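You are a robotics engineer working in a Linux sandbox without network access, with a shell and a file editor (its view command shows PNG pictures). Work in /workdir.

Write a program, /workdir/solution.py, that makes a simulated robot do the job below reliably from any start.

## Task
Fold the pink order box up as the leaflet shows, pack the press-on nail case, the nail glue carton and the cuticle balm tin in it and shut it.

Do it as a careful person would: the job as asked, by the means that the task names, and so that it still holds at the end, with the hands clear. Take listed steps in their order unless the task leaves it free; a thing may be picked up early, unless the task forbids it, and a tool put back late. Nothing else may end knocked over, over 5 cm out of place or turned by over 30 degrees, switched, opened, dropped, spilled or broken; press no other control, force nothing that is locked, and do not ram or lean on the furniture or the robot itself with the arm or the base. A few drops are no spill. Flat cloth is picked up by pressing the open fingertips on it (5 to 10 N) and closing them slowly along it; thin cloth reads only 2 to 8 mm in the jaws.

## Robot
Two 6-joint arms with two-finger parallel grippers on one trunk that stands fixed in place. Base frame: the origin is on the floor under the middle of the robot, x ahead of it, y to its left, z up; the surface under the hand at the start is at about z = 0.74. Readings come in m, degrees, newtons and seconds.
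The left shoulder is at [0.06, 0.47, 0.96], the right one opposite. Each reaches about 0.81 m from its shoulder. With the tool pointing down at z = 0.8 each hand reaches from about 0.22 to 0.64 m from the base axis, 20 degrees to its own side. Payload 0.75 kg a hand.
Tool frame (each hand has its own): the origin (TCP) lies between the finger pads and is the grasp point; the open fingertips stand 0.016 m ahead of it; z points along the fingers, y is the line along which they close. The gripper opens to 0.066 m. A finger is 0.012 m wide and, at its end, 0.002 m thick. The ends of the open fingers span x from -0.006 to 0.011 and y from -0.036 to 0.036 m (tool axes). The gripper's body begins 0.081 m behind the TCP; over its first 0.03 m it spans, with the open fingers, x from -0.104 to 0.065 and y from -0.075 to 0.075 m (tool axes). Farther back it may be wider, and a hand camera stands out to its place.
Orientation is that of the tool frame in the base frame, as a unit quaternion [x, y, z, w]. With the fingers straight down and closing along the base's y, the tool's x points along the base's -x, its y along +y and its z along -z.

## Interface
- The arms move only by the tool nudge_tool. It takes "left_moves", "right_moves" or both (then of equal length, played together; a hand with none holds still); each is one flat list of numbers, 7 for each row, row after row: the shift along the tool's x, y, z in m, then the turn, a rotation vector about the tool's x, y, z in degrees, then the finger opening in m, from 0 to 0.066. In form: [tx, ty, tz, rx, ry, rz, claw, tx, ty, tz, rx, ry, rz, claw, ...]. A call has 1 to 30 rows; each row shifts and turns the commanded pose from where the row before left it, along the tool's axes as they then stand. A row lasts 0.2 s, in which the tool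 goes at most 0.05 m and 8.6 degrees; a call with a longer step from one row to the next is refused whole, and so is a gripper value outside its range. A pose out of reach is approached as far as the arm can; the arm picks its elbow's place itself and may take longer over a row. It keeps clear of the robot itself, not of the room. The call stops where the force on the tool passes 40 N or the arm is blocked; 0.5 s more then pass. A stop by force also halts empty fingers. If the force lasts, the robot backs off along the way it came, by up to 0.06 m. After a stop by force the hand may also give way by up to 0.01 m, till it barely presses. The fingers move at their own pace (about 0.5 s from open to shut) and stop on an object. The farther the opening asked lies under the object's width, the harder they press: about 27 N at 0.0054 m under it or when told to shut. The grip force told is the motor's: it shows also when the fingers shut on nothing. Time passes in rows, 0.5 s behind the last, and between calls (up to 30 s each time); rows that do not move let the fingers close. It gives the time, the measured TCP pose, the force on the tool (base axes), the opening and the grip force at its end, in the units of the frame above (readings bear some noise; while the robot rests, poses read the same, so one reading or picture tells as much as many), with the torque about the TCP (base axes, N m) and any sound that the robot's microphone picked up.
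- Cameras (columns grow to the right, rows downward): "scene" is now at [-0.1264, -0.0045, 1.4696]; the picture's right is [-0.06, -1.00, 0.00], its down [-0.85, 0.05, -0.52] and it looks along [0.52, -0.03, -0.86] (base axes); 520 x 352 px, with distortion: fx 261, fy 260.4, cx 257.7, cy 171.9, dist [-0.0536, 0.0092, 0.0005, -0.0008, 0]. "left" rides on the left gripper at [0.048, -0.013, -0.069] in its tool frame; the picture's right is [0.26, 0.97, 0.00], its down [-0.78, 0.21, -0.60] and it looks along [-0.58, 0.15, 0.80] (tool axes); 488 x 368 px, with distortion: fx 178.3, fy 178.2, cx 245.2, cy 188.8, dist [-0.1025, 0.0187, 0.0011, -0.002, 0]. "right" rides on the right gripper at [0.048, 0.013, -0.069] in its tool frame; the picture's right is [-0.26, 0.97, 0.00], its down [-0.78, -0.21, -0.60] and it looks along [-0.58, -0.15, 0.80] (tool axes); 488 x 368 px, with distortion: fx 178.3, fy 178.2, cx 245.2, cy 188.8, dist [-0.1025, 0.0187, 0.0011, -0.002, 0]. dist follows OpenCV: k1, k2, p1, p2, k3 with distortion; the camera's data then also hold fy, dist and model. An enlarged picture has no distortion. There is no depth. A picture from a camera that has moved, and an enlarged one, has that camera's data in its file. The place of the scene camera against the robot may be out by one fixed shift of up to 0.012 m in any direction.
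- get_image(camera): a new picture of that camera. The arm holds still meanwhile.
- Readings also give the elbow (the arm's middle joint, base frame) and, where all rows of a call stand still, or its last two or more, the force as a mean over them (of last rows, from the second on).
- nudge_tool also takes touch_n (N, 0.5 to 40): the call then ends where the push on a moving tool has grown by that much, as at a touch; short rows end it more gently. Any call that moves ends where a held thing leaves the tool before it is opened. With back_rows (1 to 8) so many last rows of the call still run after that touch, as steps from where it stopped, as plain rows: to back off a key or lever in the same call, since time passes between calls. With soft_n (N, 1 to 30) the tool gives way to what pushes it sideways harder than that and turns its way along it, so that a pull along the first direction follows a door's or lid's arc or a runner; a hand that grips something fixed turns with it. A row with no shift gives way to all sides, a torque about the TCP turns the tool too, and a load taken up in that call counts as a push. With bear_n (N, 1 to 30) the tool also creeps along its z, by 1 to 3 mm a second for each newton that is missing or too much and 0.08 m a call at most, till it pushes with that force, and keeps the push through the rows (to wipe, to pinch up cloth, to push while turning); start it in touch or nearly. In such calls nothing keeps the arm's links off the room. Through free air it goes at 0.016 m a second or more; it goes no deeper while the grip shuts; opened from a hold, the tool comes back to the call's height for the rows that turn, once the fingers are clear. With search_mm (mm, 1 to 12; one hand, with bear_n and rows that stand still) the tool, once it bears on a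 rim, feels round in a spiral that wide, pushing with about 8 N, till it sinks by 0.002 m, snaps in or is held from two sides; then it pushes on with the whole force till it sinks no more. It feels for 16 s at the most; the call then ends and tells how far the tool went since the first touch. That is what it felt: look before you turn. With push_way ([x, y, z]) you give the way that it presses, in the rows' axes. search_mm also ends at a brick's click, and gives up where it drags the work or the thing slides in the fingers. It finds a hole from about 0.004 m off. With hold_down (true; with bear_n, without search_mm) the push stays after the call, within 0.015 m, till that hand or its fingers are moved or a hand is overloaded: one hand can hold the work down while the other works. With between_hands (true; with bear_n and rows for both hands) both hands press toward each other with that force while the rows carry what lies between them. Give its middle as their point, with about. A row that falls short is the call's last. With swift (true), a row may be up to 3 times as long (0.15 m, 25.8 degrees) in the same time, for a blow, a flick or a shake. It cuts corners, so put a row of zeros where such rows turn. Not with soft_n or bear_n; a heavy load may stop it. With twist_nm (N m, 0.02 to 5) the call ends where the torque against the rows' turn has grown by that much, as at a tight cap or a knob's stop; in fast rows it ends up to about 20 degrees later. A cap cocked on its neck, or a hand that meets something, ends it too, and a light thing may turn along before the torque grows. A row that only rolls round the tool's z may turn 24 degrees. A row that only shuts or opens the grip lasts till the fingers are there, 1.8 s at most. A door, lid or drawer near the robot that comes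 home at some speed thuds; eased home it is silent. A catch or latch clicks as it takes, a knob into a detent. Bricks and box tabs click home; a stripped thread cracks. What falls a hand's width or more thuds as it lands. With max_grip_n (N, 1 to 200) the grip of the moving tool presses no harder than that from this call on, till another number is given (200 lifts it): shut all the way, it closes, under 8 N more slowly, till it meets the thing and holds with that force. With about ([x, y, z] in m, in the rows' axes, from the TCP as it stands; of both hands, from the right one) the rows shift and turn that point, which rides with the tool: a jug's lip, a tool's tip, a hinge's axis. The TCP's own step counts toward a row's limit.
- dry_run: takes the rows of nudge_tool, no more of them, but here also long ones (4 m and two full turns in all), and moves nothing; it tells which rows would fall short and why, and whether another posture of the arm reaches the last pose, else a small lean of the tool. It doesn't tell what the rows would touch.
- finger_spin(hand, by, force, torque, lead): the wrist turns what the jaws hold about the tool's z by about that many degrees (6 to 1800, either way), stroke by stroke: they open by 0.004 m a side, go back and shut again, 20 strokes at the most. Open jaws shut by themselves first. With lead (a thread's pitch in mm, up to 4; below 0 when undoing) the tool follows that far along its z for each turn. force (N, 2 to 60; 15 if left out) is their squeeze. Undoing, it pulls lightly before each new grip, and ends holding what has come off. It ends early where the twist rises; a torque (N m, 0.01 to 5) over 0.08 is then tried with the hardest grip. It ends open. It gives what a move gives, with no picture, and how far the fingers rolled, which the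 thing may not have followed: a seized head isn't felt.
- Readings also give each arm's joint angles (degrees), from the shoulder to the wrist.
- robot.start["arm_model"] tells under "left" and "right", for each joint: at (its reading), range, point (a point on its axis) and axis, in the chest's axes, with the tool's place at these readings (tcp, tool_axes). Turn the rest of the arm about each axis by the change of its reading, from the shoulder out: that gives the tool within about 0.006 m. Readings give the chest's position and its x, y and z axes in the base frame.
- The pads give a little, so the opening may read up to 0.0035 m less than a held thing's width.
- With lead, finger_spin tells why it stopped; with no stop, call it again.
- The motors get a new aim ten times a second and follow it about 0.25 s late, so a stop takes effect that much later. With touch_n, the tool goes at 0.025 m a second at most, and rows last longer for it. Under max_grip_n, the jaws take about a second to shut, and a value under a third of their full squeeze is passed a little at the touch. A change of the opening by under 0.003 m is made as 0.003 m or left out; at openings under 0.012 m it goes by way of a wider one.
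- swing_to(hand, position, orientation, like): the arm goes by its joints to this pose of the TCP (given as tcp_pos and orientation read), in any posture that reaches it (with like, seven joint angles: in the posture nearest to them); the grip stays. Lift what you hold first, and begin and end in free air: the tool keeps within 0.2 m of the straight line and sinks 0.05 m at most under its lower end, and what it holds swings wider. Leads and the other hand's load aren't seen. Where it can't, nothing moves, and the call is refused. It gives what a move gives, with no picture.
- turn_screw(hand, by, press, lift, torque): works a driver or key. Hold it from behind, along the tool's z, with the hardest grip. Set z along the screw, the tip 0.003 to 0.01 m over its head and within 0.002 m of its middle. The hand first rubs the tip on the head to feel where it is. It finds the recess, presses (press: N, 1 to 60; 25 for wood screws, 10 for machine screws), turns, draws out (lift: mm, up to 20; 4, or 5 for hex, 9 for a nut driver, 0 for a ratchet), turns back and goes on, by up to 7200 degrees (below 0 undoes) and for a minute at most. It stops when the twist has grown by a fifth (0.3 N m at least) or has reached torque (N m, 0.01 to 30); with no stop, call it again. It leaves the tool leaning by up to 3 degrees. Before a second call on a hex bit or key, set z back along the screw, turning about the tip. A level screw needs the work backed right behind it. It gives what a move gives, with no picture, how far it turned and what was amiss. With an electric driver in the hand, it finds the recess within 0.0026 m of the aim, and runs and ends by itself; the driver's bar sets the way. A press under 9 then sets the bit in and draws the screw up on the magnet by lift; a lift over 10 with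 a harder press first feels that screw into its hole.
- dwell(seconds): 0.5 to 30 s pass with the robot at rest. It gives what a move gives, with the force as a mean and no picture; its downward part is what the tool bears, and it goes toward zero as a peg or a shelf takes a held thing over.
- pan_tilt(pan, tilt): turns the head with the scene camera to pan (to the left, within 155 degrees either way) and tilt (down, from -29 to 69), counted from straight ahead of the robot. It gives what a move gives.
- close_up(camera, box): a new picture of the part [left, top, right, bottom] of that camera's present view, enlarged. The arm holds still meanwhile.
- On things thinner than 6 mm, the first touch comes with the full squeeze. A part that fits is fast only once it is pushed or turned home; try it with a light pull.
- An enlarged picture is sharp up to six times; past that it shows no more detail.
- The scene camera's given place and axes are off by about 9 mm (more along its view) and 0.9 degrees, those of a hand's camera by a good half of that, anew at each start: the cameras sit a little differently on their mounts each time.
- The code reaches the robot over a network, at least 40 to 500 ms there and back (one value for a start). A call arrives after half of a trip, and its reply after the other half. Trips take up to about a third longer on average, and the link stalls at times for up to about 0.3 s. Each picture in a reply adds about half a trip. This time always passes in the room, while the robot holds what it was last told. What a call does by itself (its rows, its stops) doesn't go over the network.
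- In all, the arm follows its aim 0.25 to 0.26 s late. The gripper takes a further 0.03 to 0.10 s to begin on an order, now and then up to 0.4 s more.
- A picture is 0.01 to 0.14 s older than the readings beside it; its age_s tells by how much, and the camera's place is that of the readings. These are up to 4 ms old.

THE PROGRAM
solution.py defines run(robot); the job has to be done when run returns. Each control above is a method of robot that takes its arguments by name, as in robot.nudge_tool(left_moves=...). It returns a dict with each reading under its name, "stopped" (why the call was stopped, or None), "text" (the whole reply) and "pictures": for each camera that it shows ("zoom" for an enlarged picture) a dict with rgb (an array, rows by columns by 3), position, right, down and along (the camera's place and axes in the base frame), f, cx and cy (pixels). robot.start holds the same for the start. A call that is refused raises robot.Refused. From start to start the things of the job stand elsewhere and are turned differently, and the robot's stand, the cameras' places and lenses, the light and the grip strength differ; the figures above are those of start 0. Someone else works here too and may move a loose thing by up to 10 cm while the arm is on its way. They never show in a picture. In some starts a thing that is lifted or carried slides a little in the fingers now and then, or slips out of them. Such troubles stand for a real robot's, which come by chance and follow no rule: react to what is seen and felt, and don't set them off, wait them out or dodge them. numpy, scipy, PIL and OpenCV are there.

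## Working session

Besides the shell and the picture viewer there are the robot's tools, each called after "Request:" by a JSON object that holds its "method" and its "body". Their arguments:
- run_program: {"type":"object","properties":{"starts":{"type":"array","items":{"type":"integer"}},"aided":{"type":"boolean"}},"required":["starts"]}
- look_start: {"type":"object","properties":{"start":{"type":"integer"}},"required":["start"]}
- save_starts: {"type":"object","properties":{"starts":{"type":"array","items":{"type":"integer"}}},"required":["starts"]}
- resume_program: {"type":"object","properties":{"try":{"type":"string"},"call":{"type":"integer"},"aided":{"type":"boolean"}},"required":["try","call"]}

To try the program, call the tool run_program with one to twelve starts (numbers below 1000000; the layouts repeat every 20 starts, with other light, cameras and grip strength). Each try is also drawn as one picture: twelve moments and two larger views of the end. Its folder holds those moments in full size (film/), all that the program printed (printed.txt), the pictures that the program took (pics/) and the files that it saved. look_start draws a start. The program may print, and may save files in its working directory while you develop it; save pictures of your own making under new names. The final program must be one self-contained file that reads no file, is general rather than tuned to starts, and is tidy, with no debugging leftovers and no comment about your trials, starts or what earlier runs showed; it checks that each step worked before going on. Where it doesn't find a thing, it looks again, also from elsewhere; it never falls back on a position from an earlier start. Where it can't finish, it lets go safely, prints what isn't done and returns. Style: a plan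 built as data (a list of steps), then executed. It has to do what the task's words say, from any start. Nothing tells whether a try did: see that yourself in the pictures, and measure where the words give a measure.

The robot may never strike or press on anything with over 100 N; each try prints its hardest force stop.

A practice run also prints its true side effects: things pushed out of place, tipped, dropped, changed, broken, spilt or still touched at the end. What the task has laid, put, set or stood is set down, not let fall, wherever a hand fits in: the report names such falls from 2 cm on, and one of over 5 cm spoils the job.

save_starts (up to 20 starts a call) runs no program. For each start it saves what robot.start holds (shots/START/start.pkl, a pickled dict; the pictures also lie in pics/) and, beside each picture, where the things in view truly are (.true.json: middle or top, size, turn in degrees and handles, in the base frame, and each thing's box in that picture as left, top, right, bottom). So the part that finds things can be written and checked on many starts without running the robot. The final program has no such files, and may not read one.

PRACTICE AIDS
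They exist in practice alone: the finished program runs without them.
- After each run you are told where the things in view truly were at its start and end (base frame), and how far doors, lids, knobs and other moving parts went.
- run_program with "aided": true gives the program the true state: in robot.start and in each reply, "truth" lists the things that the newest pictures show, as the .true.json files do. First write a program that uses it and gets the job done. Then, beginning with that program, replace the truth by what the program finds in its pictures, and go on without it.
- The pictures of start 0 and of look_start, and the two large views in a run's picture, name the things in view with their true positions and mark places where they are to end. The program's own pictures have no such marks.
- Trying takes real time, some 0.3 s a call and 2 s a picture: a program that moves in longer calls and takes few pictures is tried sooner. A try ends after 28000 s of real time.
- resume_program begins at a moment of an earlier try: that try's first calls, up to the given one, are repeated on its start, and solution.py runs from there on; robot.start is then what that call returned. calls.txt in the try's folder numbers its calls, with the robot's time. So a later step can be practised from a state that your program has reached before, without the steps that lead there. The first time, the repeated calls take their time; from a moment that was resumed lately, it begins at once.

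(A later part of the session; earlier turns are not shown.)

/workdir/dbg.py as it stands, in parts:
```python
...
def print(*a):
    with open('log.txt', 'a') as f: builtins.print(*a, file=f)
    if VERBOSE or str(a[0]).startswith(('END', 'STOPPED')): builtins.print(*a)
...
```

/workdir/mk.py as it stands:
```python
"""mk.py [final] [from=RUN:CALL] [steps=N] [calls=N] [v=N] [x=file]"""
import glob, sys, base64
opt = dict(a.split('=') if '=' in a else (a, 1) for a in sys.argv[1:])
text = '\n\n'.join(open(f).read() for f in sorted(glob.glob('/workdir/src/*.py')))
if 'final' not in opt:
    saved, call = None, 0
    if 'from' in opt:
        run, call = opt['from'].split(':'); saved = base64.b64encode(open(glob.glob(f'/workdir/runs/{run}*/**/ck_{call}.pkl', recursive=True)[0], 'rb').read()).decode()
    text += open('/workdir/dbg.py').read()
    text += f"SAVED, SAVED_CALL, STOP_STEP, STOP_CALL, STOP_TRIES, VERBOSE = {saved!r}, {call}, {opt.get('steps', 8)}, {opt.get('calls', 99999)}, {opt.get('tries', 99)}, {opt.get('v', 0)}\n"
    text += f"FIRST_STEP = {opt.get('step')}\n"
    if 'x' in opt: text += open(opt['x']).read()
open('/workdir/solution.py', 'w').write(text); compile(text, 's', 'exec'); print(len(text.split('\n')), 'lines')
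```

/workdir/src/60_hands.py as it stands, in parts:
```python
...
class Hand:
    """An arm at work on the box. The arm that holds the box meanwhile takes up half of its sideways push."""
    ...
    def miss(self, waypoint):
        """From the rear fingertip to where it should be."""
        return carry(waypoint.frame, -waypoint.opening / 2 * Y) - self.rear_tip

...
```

```bash
cd /workdir && cat runs/095_start26/log.txt | cut -c1-200 | head -80; cat src/70_planning.py
```

```text
  cal [ 312.2 -147.3 -137.3] worst 0.22 142 [84, 99, 155, 142, 168, 161, 98, 143, 144, 138, 153, 124]
  D [-4.1  3.8  0.9]
@57 t148 left side's edge: L(24,)1 m18 hold [55.  0.  3.] lean 14 cpu 1
  see 92 [0.94] mv 2 ls -1
@92 t213 left side's edge: L(24,)1 m19 hold [55.  0.  3.] lean 14 cpu 1
  see 127 [0.95] mv 1 ls -1
@127 t275 left side's edge: L(24,)1 m19 hold [55.  0.  3.] lean 14 cpu 1
  see 159 [0.94] mv 5 ls -1
@159 t334 left side's edge: L(24,)1 m20 hold [55.  0.  3.] lean 14 cpu 1
  see 194 [0.97] mv 2 ls -1
@194 t395 left side's edge: L(24,)1 m19 hold [55.  0.  3.] lean 14 cpu 1
   # 209 ['stopped in row 7 (right hand): the force on the tool passed its limit at 46 N (the readings are from after the stop); the commanded pose is now the measured one']
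Trouble with the left side's edge: a move was stopped: stopped in row 7 (right hand): the force on the tool passed its limit at 46 N (the readings are from after the stop); the commanded pose is now t
  see 219 [0.95] mv 3 ls -1
@219 t449 left side's edge: L(24,)0 m7 hold [55.  0.  3.] lean 24 cpu 1
   # 237 ['stopped in row 5 (right hand): the force on the tool passed its limit at 45 N (the readings are from after the stop); the commanded pose is now the measured one']
Trouble with the left side's edge: a move was stopped: stopped in row 5 (right hand): the force on the tool passed its limit at 45 N (the readings are from after the stop); the commanded pose is now t
  see 247 [0.97] mv 1 ls -1
@247 t510 right side's edge: R(24,)0 m7 hold [-55.   0.   3.] lean 24 cpu 1
@283 t575 move R [ 313. -146. -137.] > [ 337. -138. -137.] > [ 361. -130. -137.] cpu 4
  see 298 [0.98] mv 8 rs 17/22
@283 t610 left side's edge: R(0,)0 m9 hold [55.  0.  3.] lean 39 cpu 5
  see 331 [0.93] mv 2 ls -0 rs 17/22
@331 t677 left side's edge: R(-16,)0 m11 hold [35.  0.  3.] lean 39 cpu 3
@369 t755 left side: L(16, -35)1 m10 hold [ 30. -24.   3.] lean 39 cpu 6
  see 371 [0.95] mv 0 ls 17/24 rs 17/22
  see 377 [0.96] mv 4 ls 17/24 rs 17/22
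  see 413 [0.95] mv 6 ls 96/94 lfe -39 lbe -40/-40 rs 17/22
@413 t865 right side: R(0, 35)1 m15 hold [-30. -24.   3.] lean 32 cpu 3
  see 450 [0.8] mv 3 rs 90/92 rfe -3/-33 rbe -32/-33
@450 t968 left back ear: R(0,)0 m22 hold [ -50. -145.    3.] lean 14 cpu 2
  see 482 [0.81] mv 15 ls 91/90 lbe 91/92 rfe -3/-33
@482 t1051 right back ear: R(0,)0 m19 hold [ -50. -145.    3.] lean 14 cpu 1
  see 510 [0.83] mv 1 rs 88/89 rbe 90/90 rfe -3/-33
@510 t1126 right front ear: R(0,)1 m15 hold [ -50. -145.    3.] lean 24 cpu 1
Trouble with the right front ear: the right hand closed to 0.0 mm.
  see 535 [0.86] mv 1 rs 85/86 rfe -36/-33
@535 t1181 right front ear: R(0,)1 m19 hold [ -50. -145.    3.] lean 24 cpu 1
  see 565 [0.83] mv 3 rs 83/84 rfe 91/90
@565 t1259 left front ear: R(0,)1 m4 hold [  50. -145.    3.] lean 14 cpu 4
  see 599 [0.84] mv 7 ls 91/90 lfe 94
@599 t1349 front edge: L(0,)1 m20 hold [10. 30.  3.] lean 14 cpu 1
  see 635 [0.85] mv 2 front 4/2 top -13
@635 t1411 front edge: L(-8,)1 m22 hold [-10.  30.   3.] lean 14 cpu 1
@679 t1486 move R [ 371. -128. -134.] > [ 371. -128. -140.] > [ 371. -128. -146.] cpu 2
@679 t1528 front wall: L(16,)1 m18 hold [ 0. 34.  3.] lean 32 cpu 4
  see 757 [0.94] mv 2 front 53 top 64 inner 3/10 rs 83/91
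@757 t1633 move R [ 372. -125. -146.] > [ 356. -101. -144.] > [ 340.  -77. -142.] cpu 3
  see 761 [0.95] mv 0 inner 3/10 rs 83/91
  see 776 [0.93] mv 2 inner 3/10 rs 83/91
@757 t1672 inner wall: L(8,)0 m10 hold [ 0. 27.  3.] lean 39 cpu 4
  see 779 [0.93] mv 1 inner 3/10 rs 83/91
  see 788 [0.92] mv 1 inner 3/10 rs 83/91
   # 796 ['stopped in row 12 (left hand): the held thing left the tool; the commanded pose is now the measured one']
  see 833 [0.9] mv 6 front 95 top 92/70 inner 87
@833 t1778 inner wall: L(8,)0 m11 hold [ 0. 27.  3.] lean 39 cpu 1
  see 836 [0.94] mv 1 front 95/90 top 92/70 inner 87/106
  see 845 [0.92] mv 2 front 95/90 top 92/70 inner 87/106
   # 852 ['stopped in row 8 (left hand): the held thing left the tool; the commanded pose is now the measured one']
   # 865 ['heard: click, click']
  see 877 [0.84] mv 9 
@877 t1868 lid's edge: R(0, 0)0 m16 hold [-15. -20.   3.] lean 14 cpu 1
  see 918 [0.86] mv 2 back -2/-0 lid 14/12 flap -1/1
@918 t1940 open lid: R(0, 35)0 m16 hold [-28. -59.  51.] lean 32 cpu 0
  see 943 [0.82] mv 3 back 21/22 lid 30/30 flap 1/1
@943 t2020 back wall: R(8, 35)0 m9 hold [40.  5.  3.] lean 24 cpu 2
  see 974 [0.86] mv 3 back 49/44 lid 13/19 flap 2/-0
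@974 t2127 right wing: R(27,)0 m16 hold [-40.   0.   3.] lean 14 cpu 2
  see 977 [0.89] mv 0 inner 87/94 lid 13/19
  see 1002 [0.83] mv 3 back 46/42 lid 15/21 rw 89/89
@1002 t2223 move R [ 349.  -83. -142.] > [ 349.  -91. -156.] > [ 349.  -99. -170.] cpu 2
  see 1006 [0.78] mv 0 inner 87/94 lid 15/21
@1002 t2261 left wing: R(27,)0 m10 hold [ 40. -25.   3.] lean 14 cpu 4
  see 1051 [0.84] mv 6 back 44/44 lid 18/19 lw 90/91
@1051 t2358 flap: R(-8, 0)0 m16 hold [0. 5. 3.] lean 24 cpu 3
  see 1078 [0.83] mv 5 back 41/40 lid 17/19 flap 58/55
@1079 t2424 press-on nail case: R(-22, 0, 0)0 m13 cpu 0
# ---------------------------------------------------------------- planning

Choice = namedtuple("Choice", "margin worker holder style flip hold")
Transfer = namedtuple("Transfer", "arm flip grip route")
NO_CHOICE = Choice(-99.0, None, None, None, None, None)
ENOUGH = 16.0


def reach_margin(arm, tools, spin=True):
    """How far (a degree counting as 2 mm) the arm stays from its limits along each row of tool poses."""
    q = arm.joints_for(tools)
    jump = np.abs(np.diff(q, axis=-2)).max((-1, -2), initial=0)
    return 2 * arm.slack(q, spin).min(-1) - 99 * (jump > 130)


class Options:
    """The styles of a task and the holds that go with them, rated for any place of the box.

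    A margin is the least room, in millimetres, that is left to anything that must not be met."""

    def __init__(self, task):
        self.task, self.job = task, task.job
        ways = {style: task.way(*style) for style in task.styles}
        self.variants = [(style, flip) for style in task.styles for flip in (0, 1)]
        self.tools = np.array([[w.frame @ FLIPS[flip] for w in ways[style]] for style, flip in self.variants])
        self.openings = [w.opening for w in ways[task.styles[0]]]
        self.pushes = np.array([w.push for w in ways[task.styles[0]]])
        shapes = [raised_points({**task.angles, **w.angles}) for w in ways[task.styles[0]]]
        gaps = [hand_gap(self.tools[:, k], shape) - 3 + task.allowance for k, shape in enumerate(shapes)]
        if task.among_walls:
            gaps += [10 + 2 * hand_gap(self.tools[:, k], shape, self.openings[k]) for k, shape in enumerate(shapes)]
        self.fetches = np.array([[w.frame @ FLIPS[flip] for w in task.fetch(*style)] for style, flip in self.variants])
        self.fit = {arm: np.min(gaps, 0) for arm in self.job.rig.arms.values()}
        for arm in self.fit if self.fetches.size else ():
            self.fit[arm] = np.min([self.fit[arm], reach_margin(arm, self.fetches), self.job.ground.hand_room(self.fetches).min(1)], 0)
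        swept = np.unique(np.round(np.vstack(shapes + [raised_points(task.angles)]) / 8), axis=0) * 8
        self.outline = np.vstack([card_points(task.angles)[:len(EDGE_POINT) // 2:2], swept[::5]])
        self.costs = np.array([0.15 * abs(style[0]) for style, _ in self.variants])
        if task.holds is not None:
            self.rate_holds(np.vstack(shapes), raised_points(task.angles), raised_points({**task.angles, **task.outcome}))

    def fetch_room(self, box):
        if not self.fetches.size:
            return 99.0
        opening = self.task.fetch(*self.task.styles[0])[0].opening
        return 14 + 2 * hand_gap(self.fetches, carry(box, raised_points(self.task.angles)), opening).min(1)

    def rate_holds(self, during, before, after):
        """Keep the holds that stay clear of the card, and find how far each is from the working hand."""
        holds = self.task.holds @ FLIPS[0]
        if holds[0, 0, 2, 3] > WALL:
            during, before, after = (points[points[:, 2] > WALL + 5] for points in (during, before, after))
        during = during[np.unique(np.round(during / 10), axis=0, return_index=True)[1]]
        clear = np.minimum(hand_gap(holds, during, 0), hand_gap(raised(holds, 35), np.vstack([before, after]), 0))
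        clear = np.minimum(4 + 1.5 * clear, carry(holds, BODY_CORNERS)[..., 2].min(-1) - 10)
        keep = clear.max(1) > min(8, clear.max() - 4)
        self.holds, self.pairs = holds[keep], []
        for tools in self.tools:
            points = np.vstack([carry(T, np.vstack([BODY_CORNERS, hand_points(opening)[::7]])) for T, opening in zip(tools, self.openings)])
            self.pairs.append(np.minimum(hand_gap(self.holds, points, 0) - 12, clear[keep]) + self.task.allowance)
        self.pairs = np.array(self.pairs)
        levers = self.tools[:, None, :, :3, 3] - carry(self.holds[:, 0], [TIP])
        twists = np.abs(np.cross(levers, self.pushes)[..., 2]).max(-1)
        self.hold_costs = 0.015 * twists[..., None] + 8 * (1 + self.holds[..., 2, 2])

    def work_margins(self, arm, boxes):
        """For each frame of the box and each variant."""
        tools = boxes[:, None, None] @ self.tools
        margins = np.minimum(reach_margin(arm, tools), self.fit[arm])
        live = margins > -5
        tips = np.array([[TIP + side * (opening / 2 + 3) * Y for side in (-1, 1)] for opening in self.openings])
        tips = np.einsum("mnij,nkj->mnki", tools[live][..., :3, :3], tips) + tools[live][..., None, :3, 3]
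        room = np.minimum(self.job.ground.hand_room(tools[live]), self.job.ground.gap(tips).min(-1) + 8)
        margins[live] = np.minimum(margins[live], room.min(-1))
        return margins

    def rough_margins(self, boxes):
        """For each frame of the box about the best margin, and no less."""
        best = np.full(len(boxes), -99.0)
        for worker, holder in itertools.permutations(self.job.rig.arms.values()):
            margins = self.work_margins(worker, boxes)
            live = margins.max(1) > -5
            if self.task.holds is not None and live.any():
                reach = reach_margin(holder, (boxes[live, None] @ self.holds[:, 0])[:, :, None], spin=False)
                margins[live] = np.minimum(margins[live], np.stack([np.minimum(reach, pair).max(1) for pair in self.pairs.max(2)], 1))
            best = np.maximum(best, margins.max(1))
        return best

    def choose(self, place):
        """The best hand, style and hold while the box is at that place."""
        box, ground, ranked = on_table(place), self.job.ground, []
        room = np.minimum(8 + ground.box_room(box, self.outline[self.outline[:, 2] > 8]), self.fetch_room(box))
        for worker, holder in itertools.permutations(self.job.rig.arms.values()):
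            work = np.minimum(self.work_margins(worker, box[None])[0], room)
            costs = self.costs + [2 * self.job.attempts[self.task.name, worker.name, variant] for variant in self.variants]
            if self.task.holds is None:
                ranked += [(min(margin, ENOUGH) + 0.05 * margin - cost, Choice(margin, worker, None, *variant, None))
                           for margin, cost, variant in zip(work, costs, self.variants)]
                continue
            holds = box @ self.holds
            hold = np.minimum(reach_margin(holder, np.stack([holds, raised(holds, 60)], 2)), ground.hand_room(holds))
            parts = np.broadcast_arrays(work[:, None, None], hold, self.pairs)
            least = np.min(parts, 0)
            merit = np.minimum(least, ENOUGH) + 0.04 * np.minimum(parts, 40).sum(0) - costs[:, None, None] - self.hold_costs
            for k in np.argsort(-merit, axis=None)[:40:2]:
                v, *h = np.unravel_index(k, merit.shape)
                apart = self.arms_apart(worker, box @ self.tools[v], holder, holds[tuple(h)])
                margin = min(least.flat[k], apart - 8 + self.task.allowance)
                ranked.append((merit.flat[k] - min(least.flat[k], ENOUGH) + min(margin, ENOUGH),
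                               Choice(margin, worker, holder, *self.variants[v], self.task_hold(h))))
        return max(ranked, key=lambda entry: entry[0])[1]

    def task_hold(self, index):
        return Waypoint(self.holds[tuple(index)] @ inverse(FLIPS[0]), 0.0)

    def arms_apart(self, worker, tools, holder, hold):
        """The least distance between the two arms, forearms included."""
        work_arm, hold_arm = worker.forearm(tools).reshape(-1, 3), holder.forearm(hold)
        hold_hand = carry(hold, hand_points(0))
        gaps = [hand_gap(T, hold_hand, opening) for T, opening in zip(tools, self.openings)]
        gaps += [hand_gap(hold, carry(T, hand_points(opening)), 0) for T, opening in zip(tools, self.openings)]
        return min(*gaps, hand_gap(tools, hold_arm).min() - 30, hand_gap(hold, work_arm) - 30,
                   np.linalg.norm(work_arm[:, None] - hold_arm, axis=-1).min() - 70)


def box_grips(angles):
    """Waypoints at which a hand can move the box: pinches on its walls or, while it has none, presses on its floor."""
    walls = [(side + " side", (s * (SIDE_X + 24), y), 90 + 90 * s) for side, s in SIDES.items() for y in (0, -35, 35)]
    walls += [("front", (x, -WALL_Y - 24, CARD / 2 + 3.4), 90) for x in (0, -40, 40) if angles["top"] > 70]
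    grips = [pinch(angles, name, point, heading + pitch, 34.0) for pitch in (0, 12, -12, 24, -24)
             for name, point, heading in walls if angles[name] > 65]
    return grips or [Waypoint(pose([0, y, CARD + 5 * abs(sin(pitch))], jaws(heading, 0, pitch)), OPEN, -12 * UP)
                     for pitch in (0, 12, -12) for y in (0, 30, -30) for heading in range(0, 180, 45)]


def plan_transfer(job, goal, stations):
    """A way to slide the box to the goal, straight or by way of one of the stations; None if there is none."""
    def leg(first, last):
        return first[..., None, :] + steps(0, 1, 0.2)[:, None] * (last - first)[..., None, :]

    goal, stations = (np.concatenate([p[..., :2], job.place[2] + wrap(p[..., 2:] - job.place[2])], -1) for p in (goal, stations))
    detour = np.linalg.norm((stations - job.place) * [1, 1, 2], axis=1) + np.linalg.norm((stations - goal) * [1, 1, 2], axis=1)
    vias = np.vstack([(job.place + goal) / 2, stations[np.argsort(detour)[:150]]])
    routes = np.concatenate([leg(job.place, vias), leg(vias, goal)[:, 1:]], 1)
    room = job.ground.box_room(on_table(routes), card_points(job.angles)[::2])
    grips = box_grips(job.angles)
    tools = np.array([grip.frame for grip in grips])[:, None] @ FLIPS
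    costs = 25 * (1 + tools[..., 2, 2]) + 0.02 * np.min(np.abs(tools[..., :2, 3]), -1)
    for route in routes[room.min(1) >= min(3, room[0, 0] - 1)][:40:8]:
        ways = np.concatenate([job.box @ raised(tools, 55)[:, :, None], on_table(route) @ tools[:, :, None]], 2)
        clear = np.minimum(job.ground.hand_room(ways).min(-1), hand_gap(tools, raised_points(job.angles)))
        margins = {arm: np.minimum(reach_margin(arm, ways), clear) for arm in job.rig.arms.values()}
        arm = max(margins, key=lambda arm: np.max(np.minimum(margins[arm], ENOUGH) - costs))
        k, flip = np.unravel_index(np.argmax(np.minimum(margins[arm], ENOUGH) - costs), costs.shape)
        if margins[arm][k, flip] > 3:
            return Transfer(arm, flip, grips[k], route)
    return None


def better_station(job, options, least):
    """The transfer to the place that best suits the tasks, if one of them gets more than the least margin there."""
    turns = np.arange(-180, 180, 8) if not box_grips(job.angles)[0].push.any() else [0]
    stations = job.place + grid(np.arange(-160, 161, 16), np.arange(-560, 561, 16), turns)
    stations = stations[(stations[:, 0] > 260) & (stations[:, 0] < 520) & (np.abs(stations[:, 1]) < 400)]
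    room = np.concatenate([job.ground.box_room(on_table(part), options[0].outline) for part in np.array_split(stations, 20)])
    stations, room = stations[room > 2], room[room > 2]
    if not len(stations):
        return None
    tall = carry(on_table(stations), raised_points(job.angles)[::4])
    waiting = np.reshape([found.place for found in job.found.values() if not job.contains(found.place)], (-1, 3))
    shade = np.minimum(tall[..., None, 2] - TABLE_Z, 100) - np.linalg.norm(tall[..., None, :2] - waiting[:, :2], axis=-1)
    travel = 0.012 * np.linalg.norm((stations - job.place) * [1, 1, 2], axis=1) - 0.4 * np.minimum(room, 14)
    travel += 0.1 * shade.max((1, 2), initial=0)

    def merit(margins):
        margins = np.interp(margins, [-2, 10, 25], [-2, 10, 14])
        return 0.5 * (margins.max(0) + margins.mean(0))

    rough = np.hstack([[option.rough_margins(on_table(part)) for option in options]
                       for part in np.array_split(stations, 1 + len(stations) // 400)])
    bounds, rated = merit(rough) - travel, []
    for k in np.argsort(-bounds)[:50]:
        if len(rated) >= 8 and bounds[k] < max(rated)[0]:
            break
        margins = np.array([option.choose(stations[k]).margin for option in options])
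        if margins.max() > least:
            rated.append((merit(margins) - travel[k], k))
    transfers = (plan_transfer(job, stations[k], stations) for _, k in sorted(rated, reverse=True))
    return next(filter(None, transfers), None)
```

```bash
cd /workdir && cat x3.py; cat xw.py; python3 mk.py from=095_start26:57 calls=58 v=2 x=x3.py
```

```text
_go = Hand.go
def slow(h, *ws, **k):
    _go(h, *ws, **k)
    if h.holder:
        r = h.job.robot; r.truth = {}; r.get_image(camera=h.arm.name); place, a = true_state(r.truth, h.job.angles)
        E = inverse(h.job.box) @ h.job.D @ on_table(place) if place is not None else np.eye(4)
        print(r.n, 'miss', h.miss(ws[-1]), 'p', ws[-1].push, 'tip', h.rear_tip, 'gap %.1f G %.1f' % (h.arm.gap, h.arm.squeeze), 'side %.1f' % a['right side'], 'box', np.r_[E[:2, 3], heading_of(E[:, 0])])
Hand.go = slow
def tab(job, arm, tag=''):
    job.robot.truth = {}
    job.robot.get_image(camera=arm.name)
    if not all('pink order box ' + n in job.robot.truth for n in ('front wall', 'wall top', 'inner wall')):
        t = dict(job.robot.truth); job.robot.close_up(camera='scene', box=PEEK(job)); job.robot.truth.update(t)
    place, a = true_state(job.robot.truth, LAST or job.angles); LAST.update(a)
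    E = inverse(job.box) @ job.D @ on_table(place) if place is not None else np.eye(4)
    p = on_panel(a, 'inner', 0, -166.8)
    print(f'  {tag} {job.robot.n} fti {a["front"]:.1f} {a["top"]:.1f} {a["inner"]:.1f} tab {p[1]:.1f} {p[2]:.1f} box', np.r_[E[1, 3]],
          'gap %.1f G %.0f' % (arm.gap, job.robot.reply[arm.name + '_grasp_force']), 'tip', tip_of(job, arm)[1:], '' if 'inner' in KNOWN else '?')
LAST = {}
def tip_of(job, arm):
    tips = [carry(inverse(job.box) @ arm.tool, TIP + s * arm.gap / 2 * Y) for s in (-1, 1)]
    return min(tips, key=lambda p: p[1])
def watch(cls):
    old = cls.perform
    def perf(self, hand, *style):
        go, dwell = Hand.go, Rig.dwell
        def slow(h, *ws, **k):
            for i, w in enumerate(ws):
                go(h, w, **(k if i == len(ws) - 1 else {**k, 'rest': 0, 'settle': False}))
                tab(h.job, h.arm, 'to %s p %s' % (carry(w.frame, -w.opening / 2 * Y)[1:], w.push[1:]))
        def dw(rig, s): dwell(rig, s); tab(hand.job, hand.arm, 'dwell')
        Hand.go, Rig.dwell = slow, dw
        try: old(self, hand, *style)
        finally: Hand.go, Rig.dwell = go, dwell
    cls.perform = perf
2344 lines
```

Request:
{"method": "resume_program", "body": {"try": "095_start26", "call": 57, "aided": true}}

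```text
start 26: the program ran to its end; ended at 217 s after 53 calls; force stops 0; side effects: none; picture: runs/096_start26/film.png
truly, at the start (base frame, m): pink order box middle [0.316, -0.151, 0.741], turned -138.0 degrees; press-on nail case middle [0.505, 0.005, 0.756], turned -137.0 degrees; pink order box inside top [0.318, -0.152, 0.743], turned -138.0 degrees; nail glue carton middle [0.451, 0.064, 0.756], turned -137.0 degrees; cuticle balm tin middle [0.4, 0.119, 0.756], turned -137.0 degrees; order board middle [0.451, 0.064, 0.744], turned -137.0 degrees; pink order box left front ear middle [0.333, -0.012, 0.741], turned to -0.0 degrees (shut 90.0, open 0.0); pink order box back wall middle [0.377, -0.218, 0.741], turned to -0.0 degrees (shut 90.0, open 0.0); pink order box lid middle [0.433, -0.282, 0.741], turned to -0.0 degrees (shut 90.0, open 0.0); pink order box right back ear middle [0.298, -0.288, 0.741], turned to 0.0 degrees (shut 90.0, open 0.0); pink order box left back ear middle [0.454, -0.148, 0.741], turned to 0.0 degrees (shut 90.0, open 0.0); pink order box right lid wing middle [0.365, -0.347, 0.741], turned to 0.0 degrees (shut 90.0, open 0.0); pink order box left lid wing middle [0.506, -0.221, 0.741], turned to 0.0 degrees (shut 90.0, open 0.0); pink order box lid flap middle [0.487, -0.342, 0.741], turned to 0.0 degrees (shut 90.0, open 0.0); pink order box inner wall middle [0.221, -0.044, 0.741], turned to 0.0 degrees (shut 90.0, open 0.0); pink order box right side middle [0.238, -0.221, 0.741], turned to -0.0 degrees (shut 90.0, open 0.0)
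truly, at the end (base frame, m): pink order box middle [0.317, -0.15, 0.742], turned -138.0 degrees; press-on nail case middle [0.505, 0.005, 0.756], turned -137.0 degrees; pink order box inside top [0.318, -0.151, 0.743], turned -138.0 degrees; nail glue carton middle [0.451, 0.064, 0.756], turned -137.0 degrees; cuticle balm tin middle [0.4, 0.119, 0.756], turned -137.0 degrees; pink order box right lid wing middle [0.365, -0.346, 0.742], turned to 0.0 degrees (shut 90.0, open 0.0); pink order box right back ear middle [0.299, -0.287, 0.742], turned to 0.0 degrees (shut 90.0, open 0.0); pink order box right side middle [0.239, -0.22, 0.742], turned to 0.0 degrees (shut 90.0, open 0.0); pink order box lid middle [0.434, -0.281, 0.742], turned to -0.0 degrees (shut 90.0, open 0.0); pink order box back wall middle [0.377, -0.217, 0.742], turned to 0.0 degrees (shut 90.0, open 0.0); pink order box lid flap middle [0.487, -0.341, 0.741], turned to -0.0 degrees (shut 90.0, open 0.0); order box leaflet middle [0.636, -0.415, 0.873], turned -133.0 degrees; pink order box left lid wing middle [0.506, -0.22, 0.742], turned to -0.0 degrees (shut 90.0, open 0.0); pink order box left back ear middle [0.455, -0.147, 0.745], turned to 0.0 degrees (shut 90.0, open 0.0); pink order box front wall middle [0.257, -0.083, 0.742], turned to 0.0 degrees (shut 90.0, open 0.0); pink order box left side middle [0.395, -0.08, 0.745], turned to 7.8 degrees (shut 90.0, open 0.0)
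truly, parts that move: pink order box left front ear turns from 90 (shut) to 0 (open) degrees: -0 at the start, -0 to -0 on the way, 0 at the end; pink order box back wall turns from 90 (shut) to 0 (open) degrees: -0 at the start, -0 to -0 on the way, 0 at the end; pink order box lid turns from 90 (shut) to 0 (open) degrees: -0 at the start, -0 to -0 on the way, -0 at the end; pink order box right back ear turns from 90 (shut) to 0 (open) degrees: 0 at the start, 0 to 0 on the way, 0 at the end; pink order box left back ear turns from 90 (shut) to 0 (open) degrees: 0 at the start, 0 to 0 on the way, 0 at the end; pink order box right lid wing turns from 90 (shut) to 0 (open) degrees: 0 at the start, 0 to 0 on the way, 0 at the end; pink order box left lid wing turns from 90 (shut) to 0 (open) degrees: 0 at the start, 0 to 0 on the way, -0 at the end; pink order box lid flap turns from 90 (shut) to 0 (open) degrees: 0 at the start, 0 to 0 on the way, -0 at the end
tip [-128.6    6.4    3.3] gap 59.4 G 4.3 side 0.0 box [-0.1 -0.4 -0. ]
   go 80 l z 5 miss [-0.2 -1.8 -0. ] push [ 6.9 -0.   0. ] gap 59.4 G 4.6
81 miss [-0.2 -1.8 -0. ] p [ 6.9 -0.   0. ] tip [-128.4    6.3    3.4] gap 59.4 G 4.6 side 0.0 box [-0.1 -0.3 -0. ]
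   go 82 l z 8 miss [-0.1 -1.7  2.8] push [ 6.3 -0.   0. ] gap 59.2 G 3.2
83 miss [-0.1 -1.7  2.8] p [ 6.3 -0.   0. ] tip [-128.6    6.3    3.5] gap 59.2 G 3.2 side 0.0 box [-0.1 -0.3 -0. ]
   go 84 l z 11 miss [ 0.1 -1.8  5.6] push [ 7.2 -0.   0.7] gap 59.2 G 3.9
85 miss [ 0.1 -1.8  5.6] p [ 7.2 -0.   0.7] tip [-128.6    6.4    3.7] gap 59.2 G 3.9 side 0.0 box [-0.1 -0.4 -0. ]
   go 86 l z 11 miss [-0.1 -1.7  5.5] push [ 7.3 -0.   2.1] gap 59.3 G 3.9
87 miss [-0.1 -1.7  5.5] p [ 7.3 -0.   2.1] tip [-128.4    6.2    4. ] gap 59.3 G 3.9 side 0.0 box [-0.1 -0.4 -0. ]
   go 88 l z 11 miss [-0.2 -2.   3.5] push [ 7.5 -0.   3.4] gap 59.4 G 4.5
89 miss [-0.2 -2.   3.5] p [ 7.5 -0.   3.4] tip [-128.2    6.5    6.4] gap 59.4 G 4.5 side 0.0 box [-0.2 -0.4 -0.1]
   go 90 l z 13 miss [ 0.1 -1.5  2.1] push [ 7.3 -0.   4.3] gap 59.3 G 4.2
91 miss [ 0.1 -1.5  2.1] p [ 7.3 -0.   4.3] tip [-128.2    6.1   10. ] gap 59.3 G 4.2 side 0.0 box [-0.2 -0.2 -0.1]
   go 92 l z 17 miss [ 0.3 -2.3  2.1] push [ 7.7 -0.   4.8] gap 59.3 G 3.4
93 miss [ 0.3 -2.3  2.1] p [ 7.7 -0.   4.8] tip [-127.7    6.9   13.7] gap 59.3 G 3.4 side 0.0 box [-0.1 -0.3 -0.1]
   go 94 l z 21 miss [ 0.5 -2.2  3.8] push [ 8.8 -0.   4.8] gap 59.4 G 5.1
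95 miss [ 0.5 -2.2  3.8] p [ 8.8 -0.   4.8] tip [-126.9    6.7   15.5] gap 59.4 G 5.1 side 0.0 box [-0.2 -0.3 -0.1]
   go 96 l z 23 miss [-0.7 -2.4 -0. ] push [ 8.2 -0.   5.6] gap 59.7 G 4.6
97 miss [-0.7 -2.4 -0. ] p [ 8.2 -0.   5.6] tip [-125.     7.    21.2] gap 59.7 G 4.6 side 0.0 box [-0.1 -0.2 -0.1]
   go 98 l z 29 miss [-48.8   4.7  -5.2] push [ 8.4 -0.   5.2] gap 58.0 G 0.0
99 miss [-48.8   4.7  -5.2] p [ 8.4 -0.   5.2] tip [-74.6  -0.2  31.7] gap 58.0 G 0.0 side 0.0 box [-0.2 -0.2 -0.2]
   go 100 l z 27 miss [ 2.5 -1.2 -5.1] push [0. 0. 0.] gap 64.0 G 0.0
101 miss [ 2.5 -1.2 -5.1] p [0. 0. 0.] tip [-134.6    5.8   30. ] gap 64.0 G 0.0 side 0.0 box [-0.4 -0.3 -0.2]
   go 102 l z 79 miss [-0.2  2.4 11.7] push [0. 0. 0.] gap 64.0 G 0.1
103 miss [-0.2  2.4 11.7] p [0. 0. 0.] tip [-134.8    2.1   65.6] gap 64.0 G 0.1 side 0.0 box [-0.4 -0.3 -0.2]
   go 107 r z 63 miss [-0.1 -1.1  1. ] push [0. 0. 0.] gap 0.0 G 23.2
  see 110 [0.96] mv 1 err [-0.1  0.1  0. ] ls 7/8
STOPPED debug stop step 0 call 110
```

```bash
cd /workdir && cat runs/096_start26/log.txt | grep -v '^   go' | cut -c1-170 | head -16; cat > x4.py <<'E'
_go = Hand.go
def slow(h, *ws, **k):
    _go(h, *ws, **k)
    if h.holder:
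        r = h.job.robot
        print(r.n, 'miss', h.miss(ws[-1]), 'p', ws[-1].push, 'tip', h.rear_tip, 'gap %.1f G %.1f' % (h.arm.gap, h.arm.squeeze), 'F', np.array(r.reply[h.holder.name + '_force']))
Hand.go = slow
E
python3 mk.py from=095_start26:57 calls=58 v=1 x=x4.py
```

```text
@57 t0 left side's edge: L(24,)1 m18 hold [55.  0.  3.] lean 14 cpu 1
  see 59 [0.98] mv 0 err [-0.1  0.1  0. ] 
  see 67 [0.97] mv 1 err [-0.2  0.3  0. ] 
73 miss [2.  0.7 3.3] p [0. 0. 0.] tip [-137.1    3.9    6.9] gap 66.0 G 0.1 side 0.0 box [ 0.  -0.4 -0. ]
75 miss [ 2.1  0.8 -1. ] p [-0. -0. -6.] tip [-137.2    3.7    3.3] gap 66.0 G 0.2 side 0.0 box [-0.  -0.4  0. ]
77 miss [-0.1 -2.   0.2] p [ 8. -0. -2.] tip [-128.5    6.6    3.2] gap 59.3 G 4.8 side 0.0 box [-0.1 -0.4 -0. ]
79 miss [-0.1 -1.8  0. ] p [ 7.2 -0.   0. ] tip [-128.6    6.4    3.3] gap 59.4 G 4.3 side 0.0 box [-0.1 -0.4 -0. ]
81 miss [-0.2 -1.8 -0. ] p [ 6.9 -0.   0. ] tip [-128.4    6.3    3.4] gap 59.4 G 4.6 side 0.0 box [-0.1 -0.3 -0. ]
83 miss [-0.1 -1.7  2.8] p [ 6.3 -0.   0. ] tip [-128.6    6.3    3.5] gap 59.2 G 3.2 side 0.0 box [-0.1 -0.3 -0. ]
85 miss [ 0.1 -1.8  5.6] p [ 7.2 -0.   0.7] tip [-128.6    6.4    3.7] gap 59.2 G 3.9 side 0.0 box [-0.1 -0.4 -0. ]
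87 miss [-0.1 -1.7  5.5] p [ 7.3 -0.   2.1] tip [-128.4    6.2    4. ] gap 59.3 G 3.9 side 0.0 box [-0.1 -0.4 -0. ]
89 miss [-0.2 -2.   3.5] p [ 7.5 -0.   3.4] tip [-128.2    6.5    6.4] gap 59.4 G 4.5 side 0.0 box [-0.2 -0.4 -0.1]
91 miss [ 0.1 -1.5  2.1] p [ 7.3 -0.   4.3] tip [-128.2    6.1   10. ] gap 59.3 G 4.2 side 0.0 box [-0.2 -0.2 -0.1]
93 miss [ 0.3 -2.3  2.1] p [ 7.7 -0.   4.8] tip [-127.7    6.9   13.7] gap 59.3 G 3.4 side 0.0 box [-0.1 -0.3 -0.1]
95 miss [ 0.5 -2.2  3.8] p [ 8.8 -0.   4.8] tip [-126.9    6.7   15.5] gap 59.4 G 5.1 side 0.0 box [-0.2 -0.3 -0.1]
97 miss [-0.7 -2.4 -0. ] p [ 8.2 -0.   5.6] tip [-125.     7.    21.2] gap 59.7 G 4.6 side 0.0 box [-0.1 -0.2 -0.1]
2343 lines
```

Request:
{"method": "resume_program", "body": {"try": "095_start26", "call": 57, "aided": true}}

```text
start 26: the program ran to its end; ended at 211 s after 33 calls; force stops 0; side effects: none; picture: runs/097_start26/film.png
truly, at the start (base frame, m): pink order box middle [0.316, -0.151, 0.741], turned -138.0 degrees; press-on nail case middle [0.505, 0.005, 0.756], turned -137.0 degrees; pink order box inside top [0.318, -0.152, 0.743], turned -138.0 degrees; nail glue carton middle [0.451, 0.064, 0.756], turned -137.0 degrees; cuticle balm tin middle [0.4, 0.119, 0.756], turned -137.0 degrees; order board middle [0.451, 0.064, 0.744], turned -137.0 degrees; pink order box left front ear middle [0.333, -0.012, 0.741], turned to -0.0 degrees (shut 90.0, open 0.0); pink order box back wall middle [0.377, -0.218, 0.741], turned to -0.0 degrees (shut 90.0, open 0.0); pink order box lid middle [0.433, -0.282, 0.741], turned to -0.0 degrees (shut 90.0, open 0.0); pink order box right back ear middle [0.298, -0.288, 0.741], turned to 0.0 degrees (shut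 90.0, open 0.0); pink order box left back ear middle [0.454, -0.148, 0.741], turned to 0.0 degrees (shut 90.0, open 0.0); pink order box right lid wing middle [0.365, -0.347, 0.741], turned to 0.0 degrees (shut 90.0, open 0.0); pink order box left lid wing middle [0.506, -0.221, 0.741], turned to 0.0 degrees (shut 90.0, open 0.0); pink order box lid flap middle [0.487, -0.342, 0.741], turned to 0.0 degrees (shut 90.0, open 0.0); pink order box inner wall middle [0.221, -0.044, 0.741], turned to 0.0 degrees (shut 90.0, open 0.0); pink order box right side middle [0.238, -0.221, 0.741], turned to -0.0 degrees (shut 90.0, open 0.0)
truly, at the end (base frame, m): pink order box middle [0.318, -0.15, 0.742], turned -138.0 degrees; press-on nail case middle [0.505, 0.005, 0.756], turned -137.0 degrees; pink order box inside top [0.319, -0.151, 0.743], turned -138.0 degrees; nail glue carton middle [0.451, 0.064, 0.756], turned -137.0 degrees; cuticle balm tin middle [0.4, 0.119, 0.756], turned -137.0 degrees; pink order box right lid wing middle [0.365, -0.346, 0.742], turned to 0.0 degrees (shut 90.0, open 0.0); pink order box right back ear middle [0.299, -0.286, 0.742], turned to 0.0 degrees (shut 90.0, open 0.0); pink order box right side middle [0.239, -0.219, 0.742], turned to 0.0 degrees (shut 90.0, open 0.0); pink order box lid middle [0.434, -0.281, 0.742], turned to -0.0 degrees (shut 90.0, open 0.0); pink order box back wall middle [0.378, -0.217, 0.742], turned to 0.0 degrees (shut 90.0, open 0.0); pink order box lid flap middle [0.488, -0.341, 0.741], turned to 0.0 degrees (shut 90.0, open 0.0); order box leaflet middle [0.636, -0.415, 0.873], turned -133.0 degrees; pink order box left lid wing middle [0.507, -0.22, 0.742], turned to -0.0 degrees (shut 90.0,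 open 0.0); pink order box left back ear middle [0.456, -0.147, 0.742], turned to 0.0 degrees (shut 90.0, open 0.0); pink order box front wall middle [0.258, -0.082, 0.742], turned to 0.0 degrees (shut 90.0, open 0.0); pink order box left side middle [0.396, -0.08, 0.742], turned to 0.1 degrees (shut 90.0, open 0.0)
truly, parts that move: pink order box left front ear turns from 90 (shut) to 0 (open) degrees: -0 at the start, -0 to -0 on the way, 0 at the end; pink order box back wall turns from 90 (shut) to 0 (open) degrees: -0 at the start, -0 to -0 on the way, 0 at the end; pink order box lid turns from 90 (shut) to 0 (open) degrees: -0 at the start, -0 to -0 on the way, -0 at the end; pink order box right back ear turns from 90 (shut) to 0 (open) degrees: 0 at the start, 0 to 0 on the way, 0 at the end; pink order box left back ear turns from 90 (shut) to 0 (open) degrees: 0 at the start, 0 to 0 on the way, 0 at the end; pink order box right lid wing turns from 90 (shut) to 0 (open) degrees: 0 at the start, 0 to 0 on the way, 0 at the end; pink order box left lid wing turns from 90 (shut) to 0 (open) degrees: 0 at the start, 0 to 0 on the way, -0 at the end; pink order box lid flap turns from 90 (shut) to 0 (open) degrees: 0 at the start, 0 to 0 on the way, 0 at the end
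@57 t0 left side's edge: L(24,)1 m18 hold [55.  0.  3.] lean 14 cpu 1
  see 59 [0.96] mv 0 err [-0.1  0.1 -0. ] 
  see 65 [0.97] mv 1 err [-0.1  0.3  0. ] 
70 miss [0.1 0.8 2.1] p [0. 0. 0.] tip [-135.2    3.7    8.2] gap 66.0 G 0.1 F [-4.3 -5.9 30. ]
71 miss [-0.6  1.2 -1.2] p [-0. -0. -6.] tip [-134.5    3.4    3.4] gap 66.0 G 0.1 F [-3.5 -6.6 27.4]
72 miss [-0.1 -0.4  0.4] p [ 8. -0. -2.] tip [-128.6    5.     3.2] gap 59.5 G 5.3 F [-5.5 -8.9 31.9]
73 miss [-0.  -0.6  0.3] p [ 6.7 -0.   0. ] tip [-128.7    5.2    3.3] gap 59.5 G 4.7 F [-4.  -9.3 35.4]
74 miss [ 0.1 -0.6  0.2] p [ 6.  -0.   0.1] tip [-128.7    5.1    3.3] gap 59.5 G 4.2 F [-4.3 -8.2 32.8]
75 miss [ 0.2 -0.6  3.1] p [ 5.8 -0.   0.2] tip [-128.9    5.2    3.4] gap 59.2 G 2.6 F [-4.3 -7.7 32.3]
76 miss [ 0.1 -0.7  5.8] p [ 7.3 -0.   0.9] tip [-128.6    5.3    3.6] gap 59.4 G 4.5 F [-6.3 -8.2 31.9]
77 miss [ 0.4 -0.7  5. ] p [ 6.8 -0.   2.4] tip [-128.9    5.2    4.4] gap 59.5 G 4.3 F [-5.  -7.5 34.8]
78 miss [ 0.2 -0.8  4.9] p [ 6.7 -0.   3.7] tip [-128.6    5.4    5.4] gap 59.5 G 4.5 F [-5.  -7.3 35.1]
79 miss [ 0.8 -0.8  5.1] p [ 6.3 -0.   4.9] tip [-129.     5.4    6.1] gap 59.5 G 4.5 F [-5.9 -6.7 35.1]
80 miss [-0.2 -3.  -2.2] p [ 6.1 -0.   6.2] tip [-128.     7.6   14.1] gap 59.0 G 0.4 F [-5.7 -6.1 35.8]
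81 miss [-63.2   6.   -5.9] p [10.6 -0.   4.5] tip [-63.   -1.5  25.7] gap 57.7 G 0.2 F [-10.6 -11.3  33. ]
82 miss [0.2 4.1 7.4] p [0. 0. 0.] tip [-132.3    0.4   17.7] gap 66.0 G 0.0 F [-2.3 -5.8 32.2]
83 miss [0.5 3.3 7.7] p [0. 0. 0.] tip [-135.6    1.3   69.6] gap 66.0 G 0.0 F [-1.7 -6.6 29.9]
  see 90 [0.96] mv 2 err [0.  0.1 0. ] ls -1/0
STOPPED debug stop step 0 call 90
```

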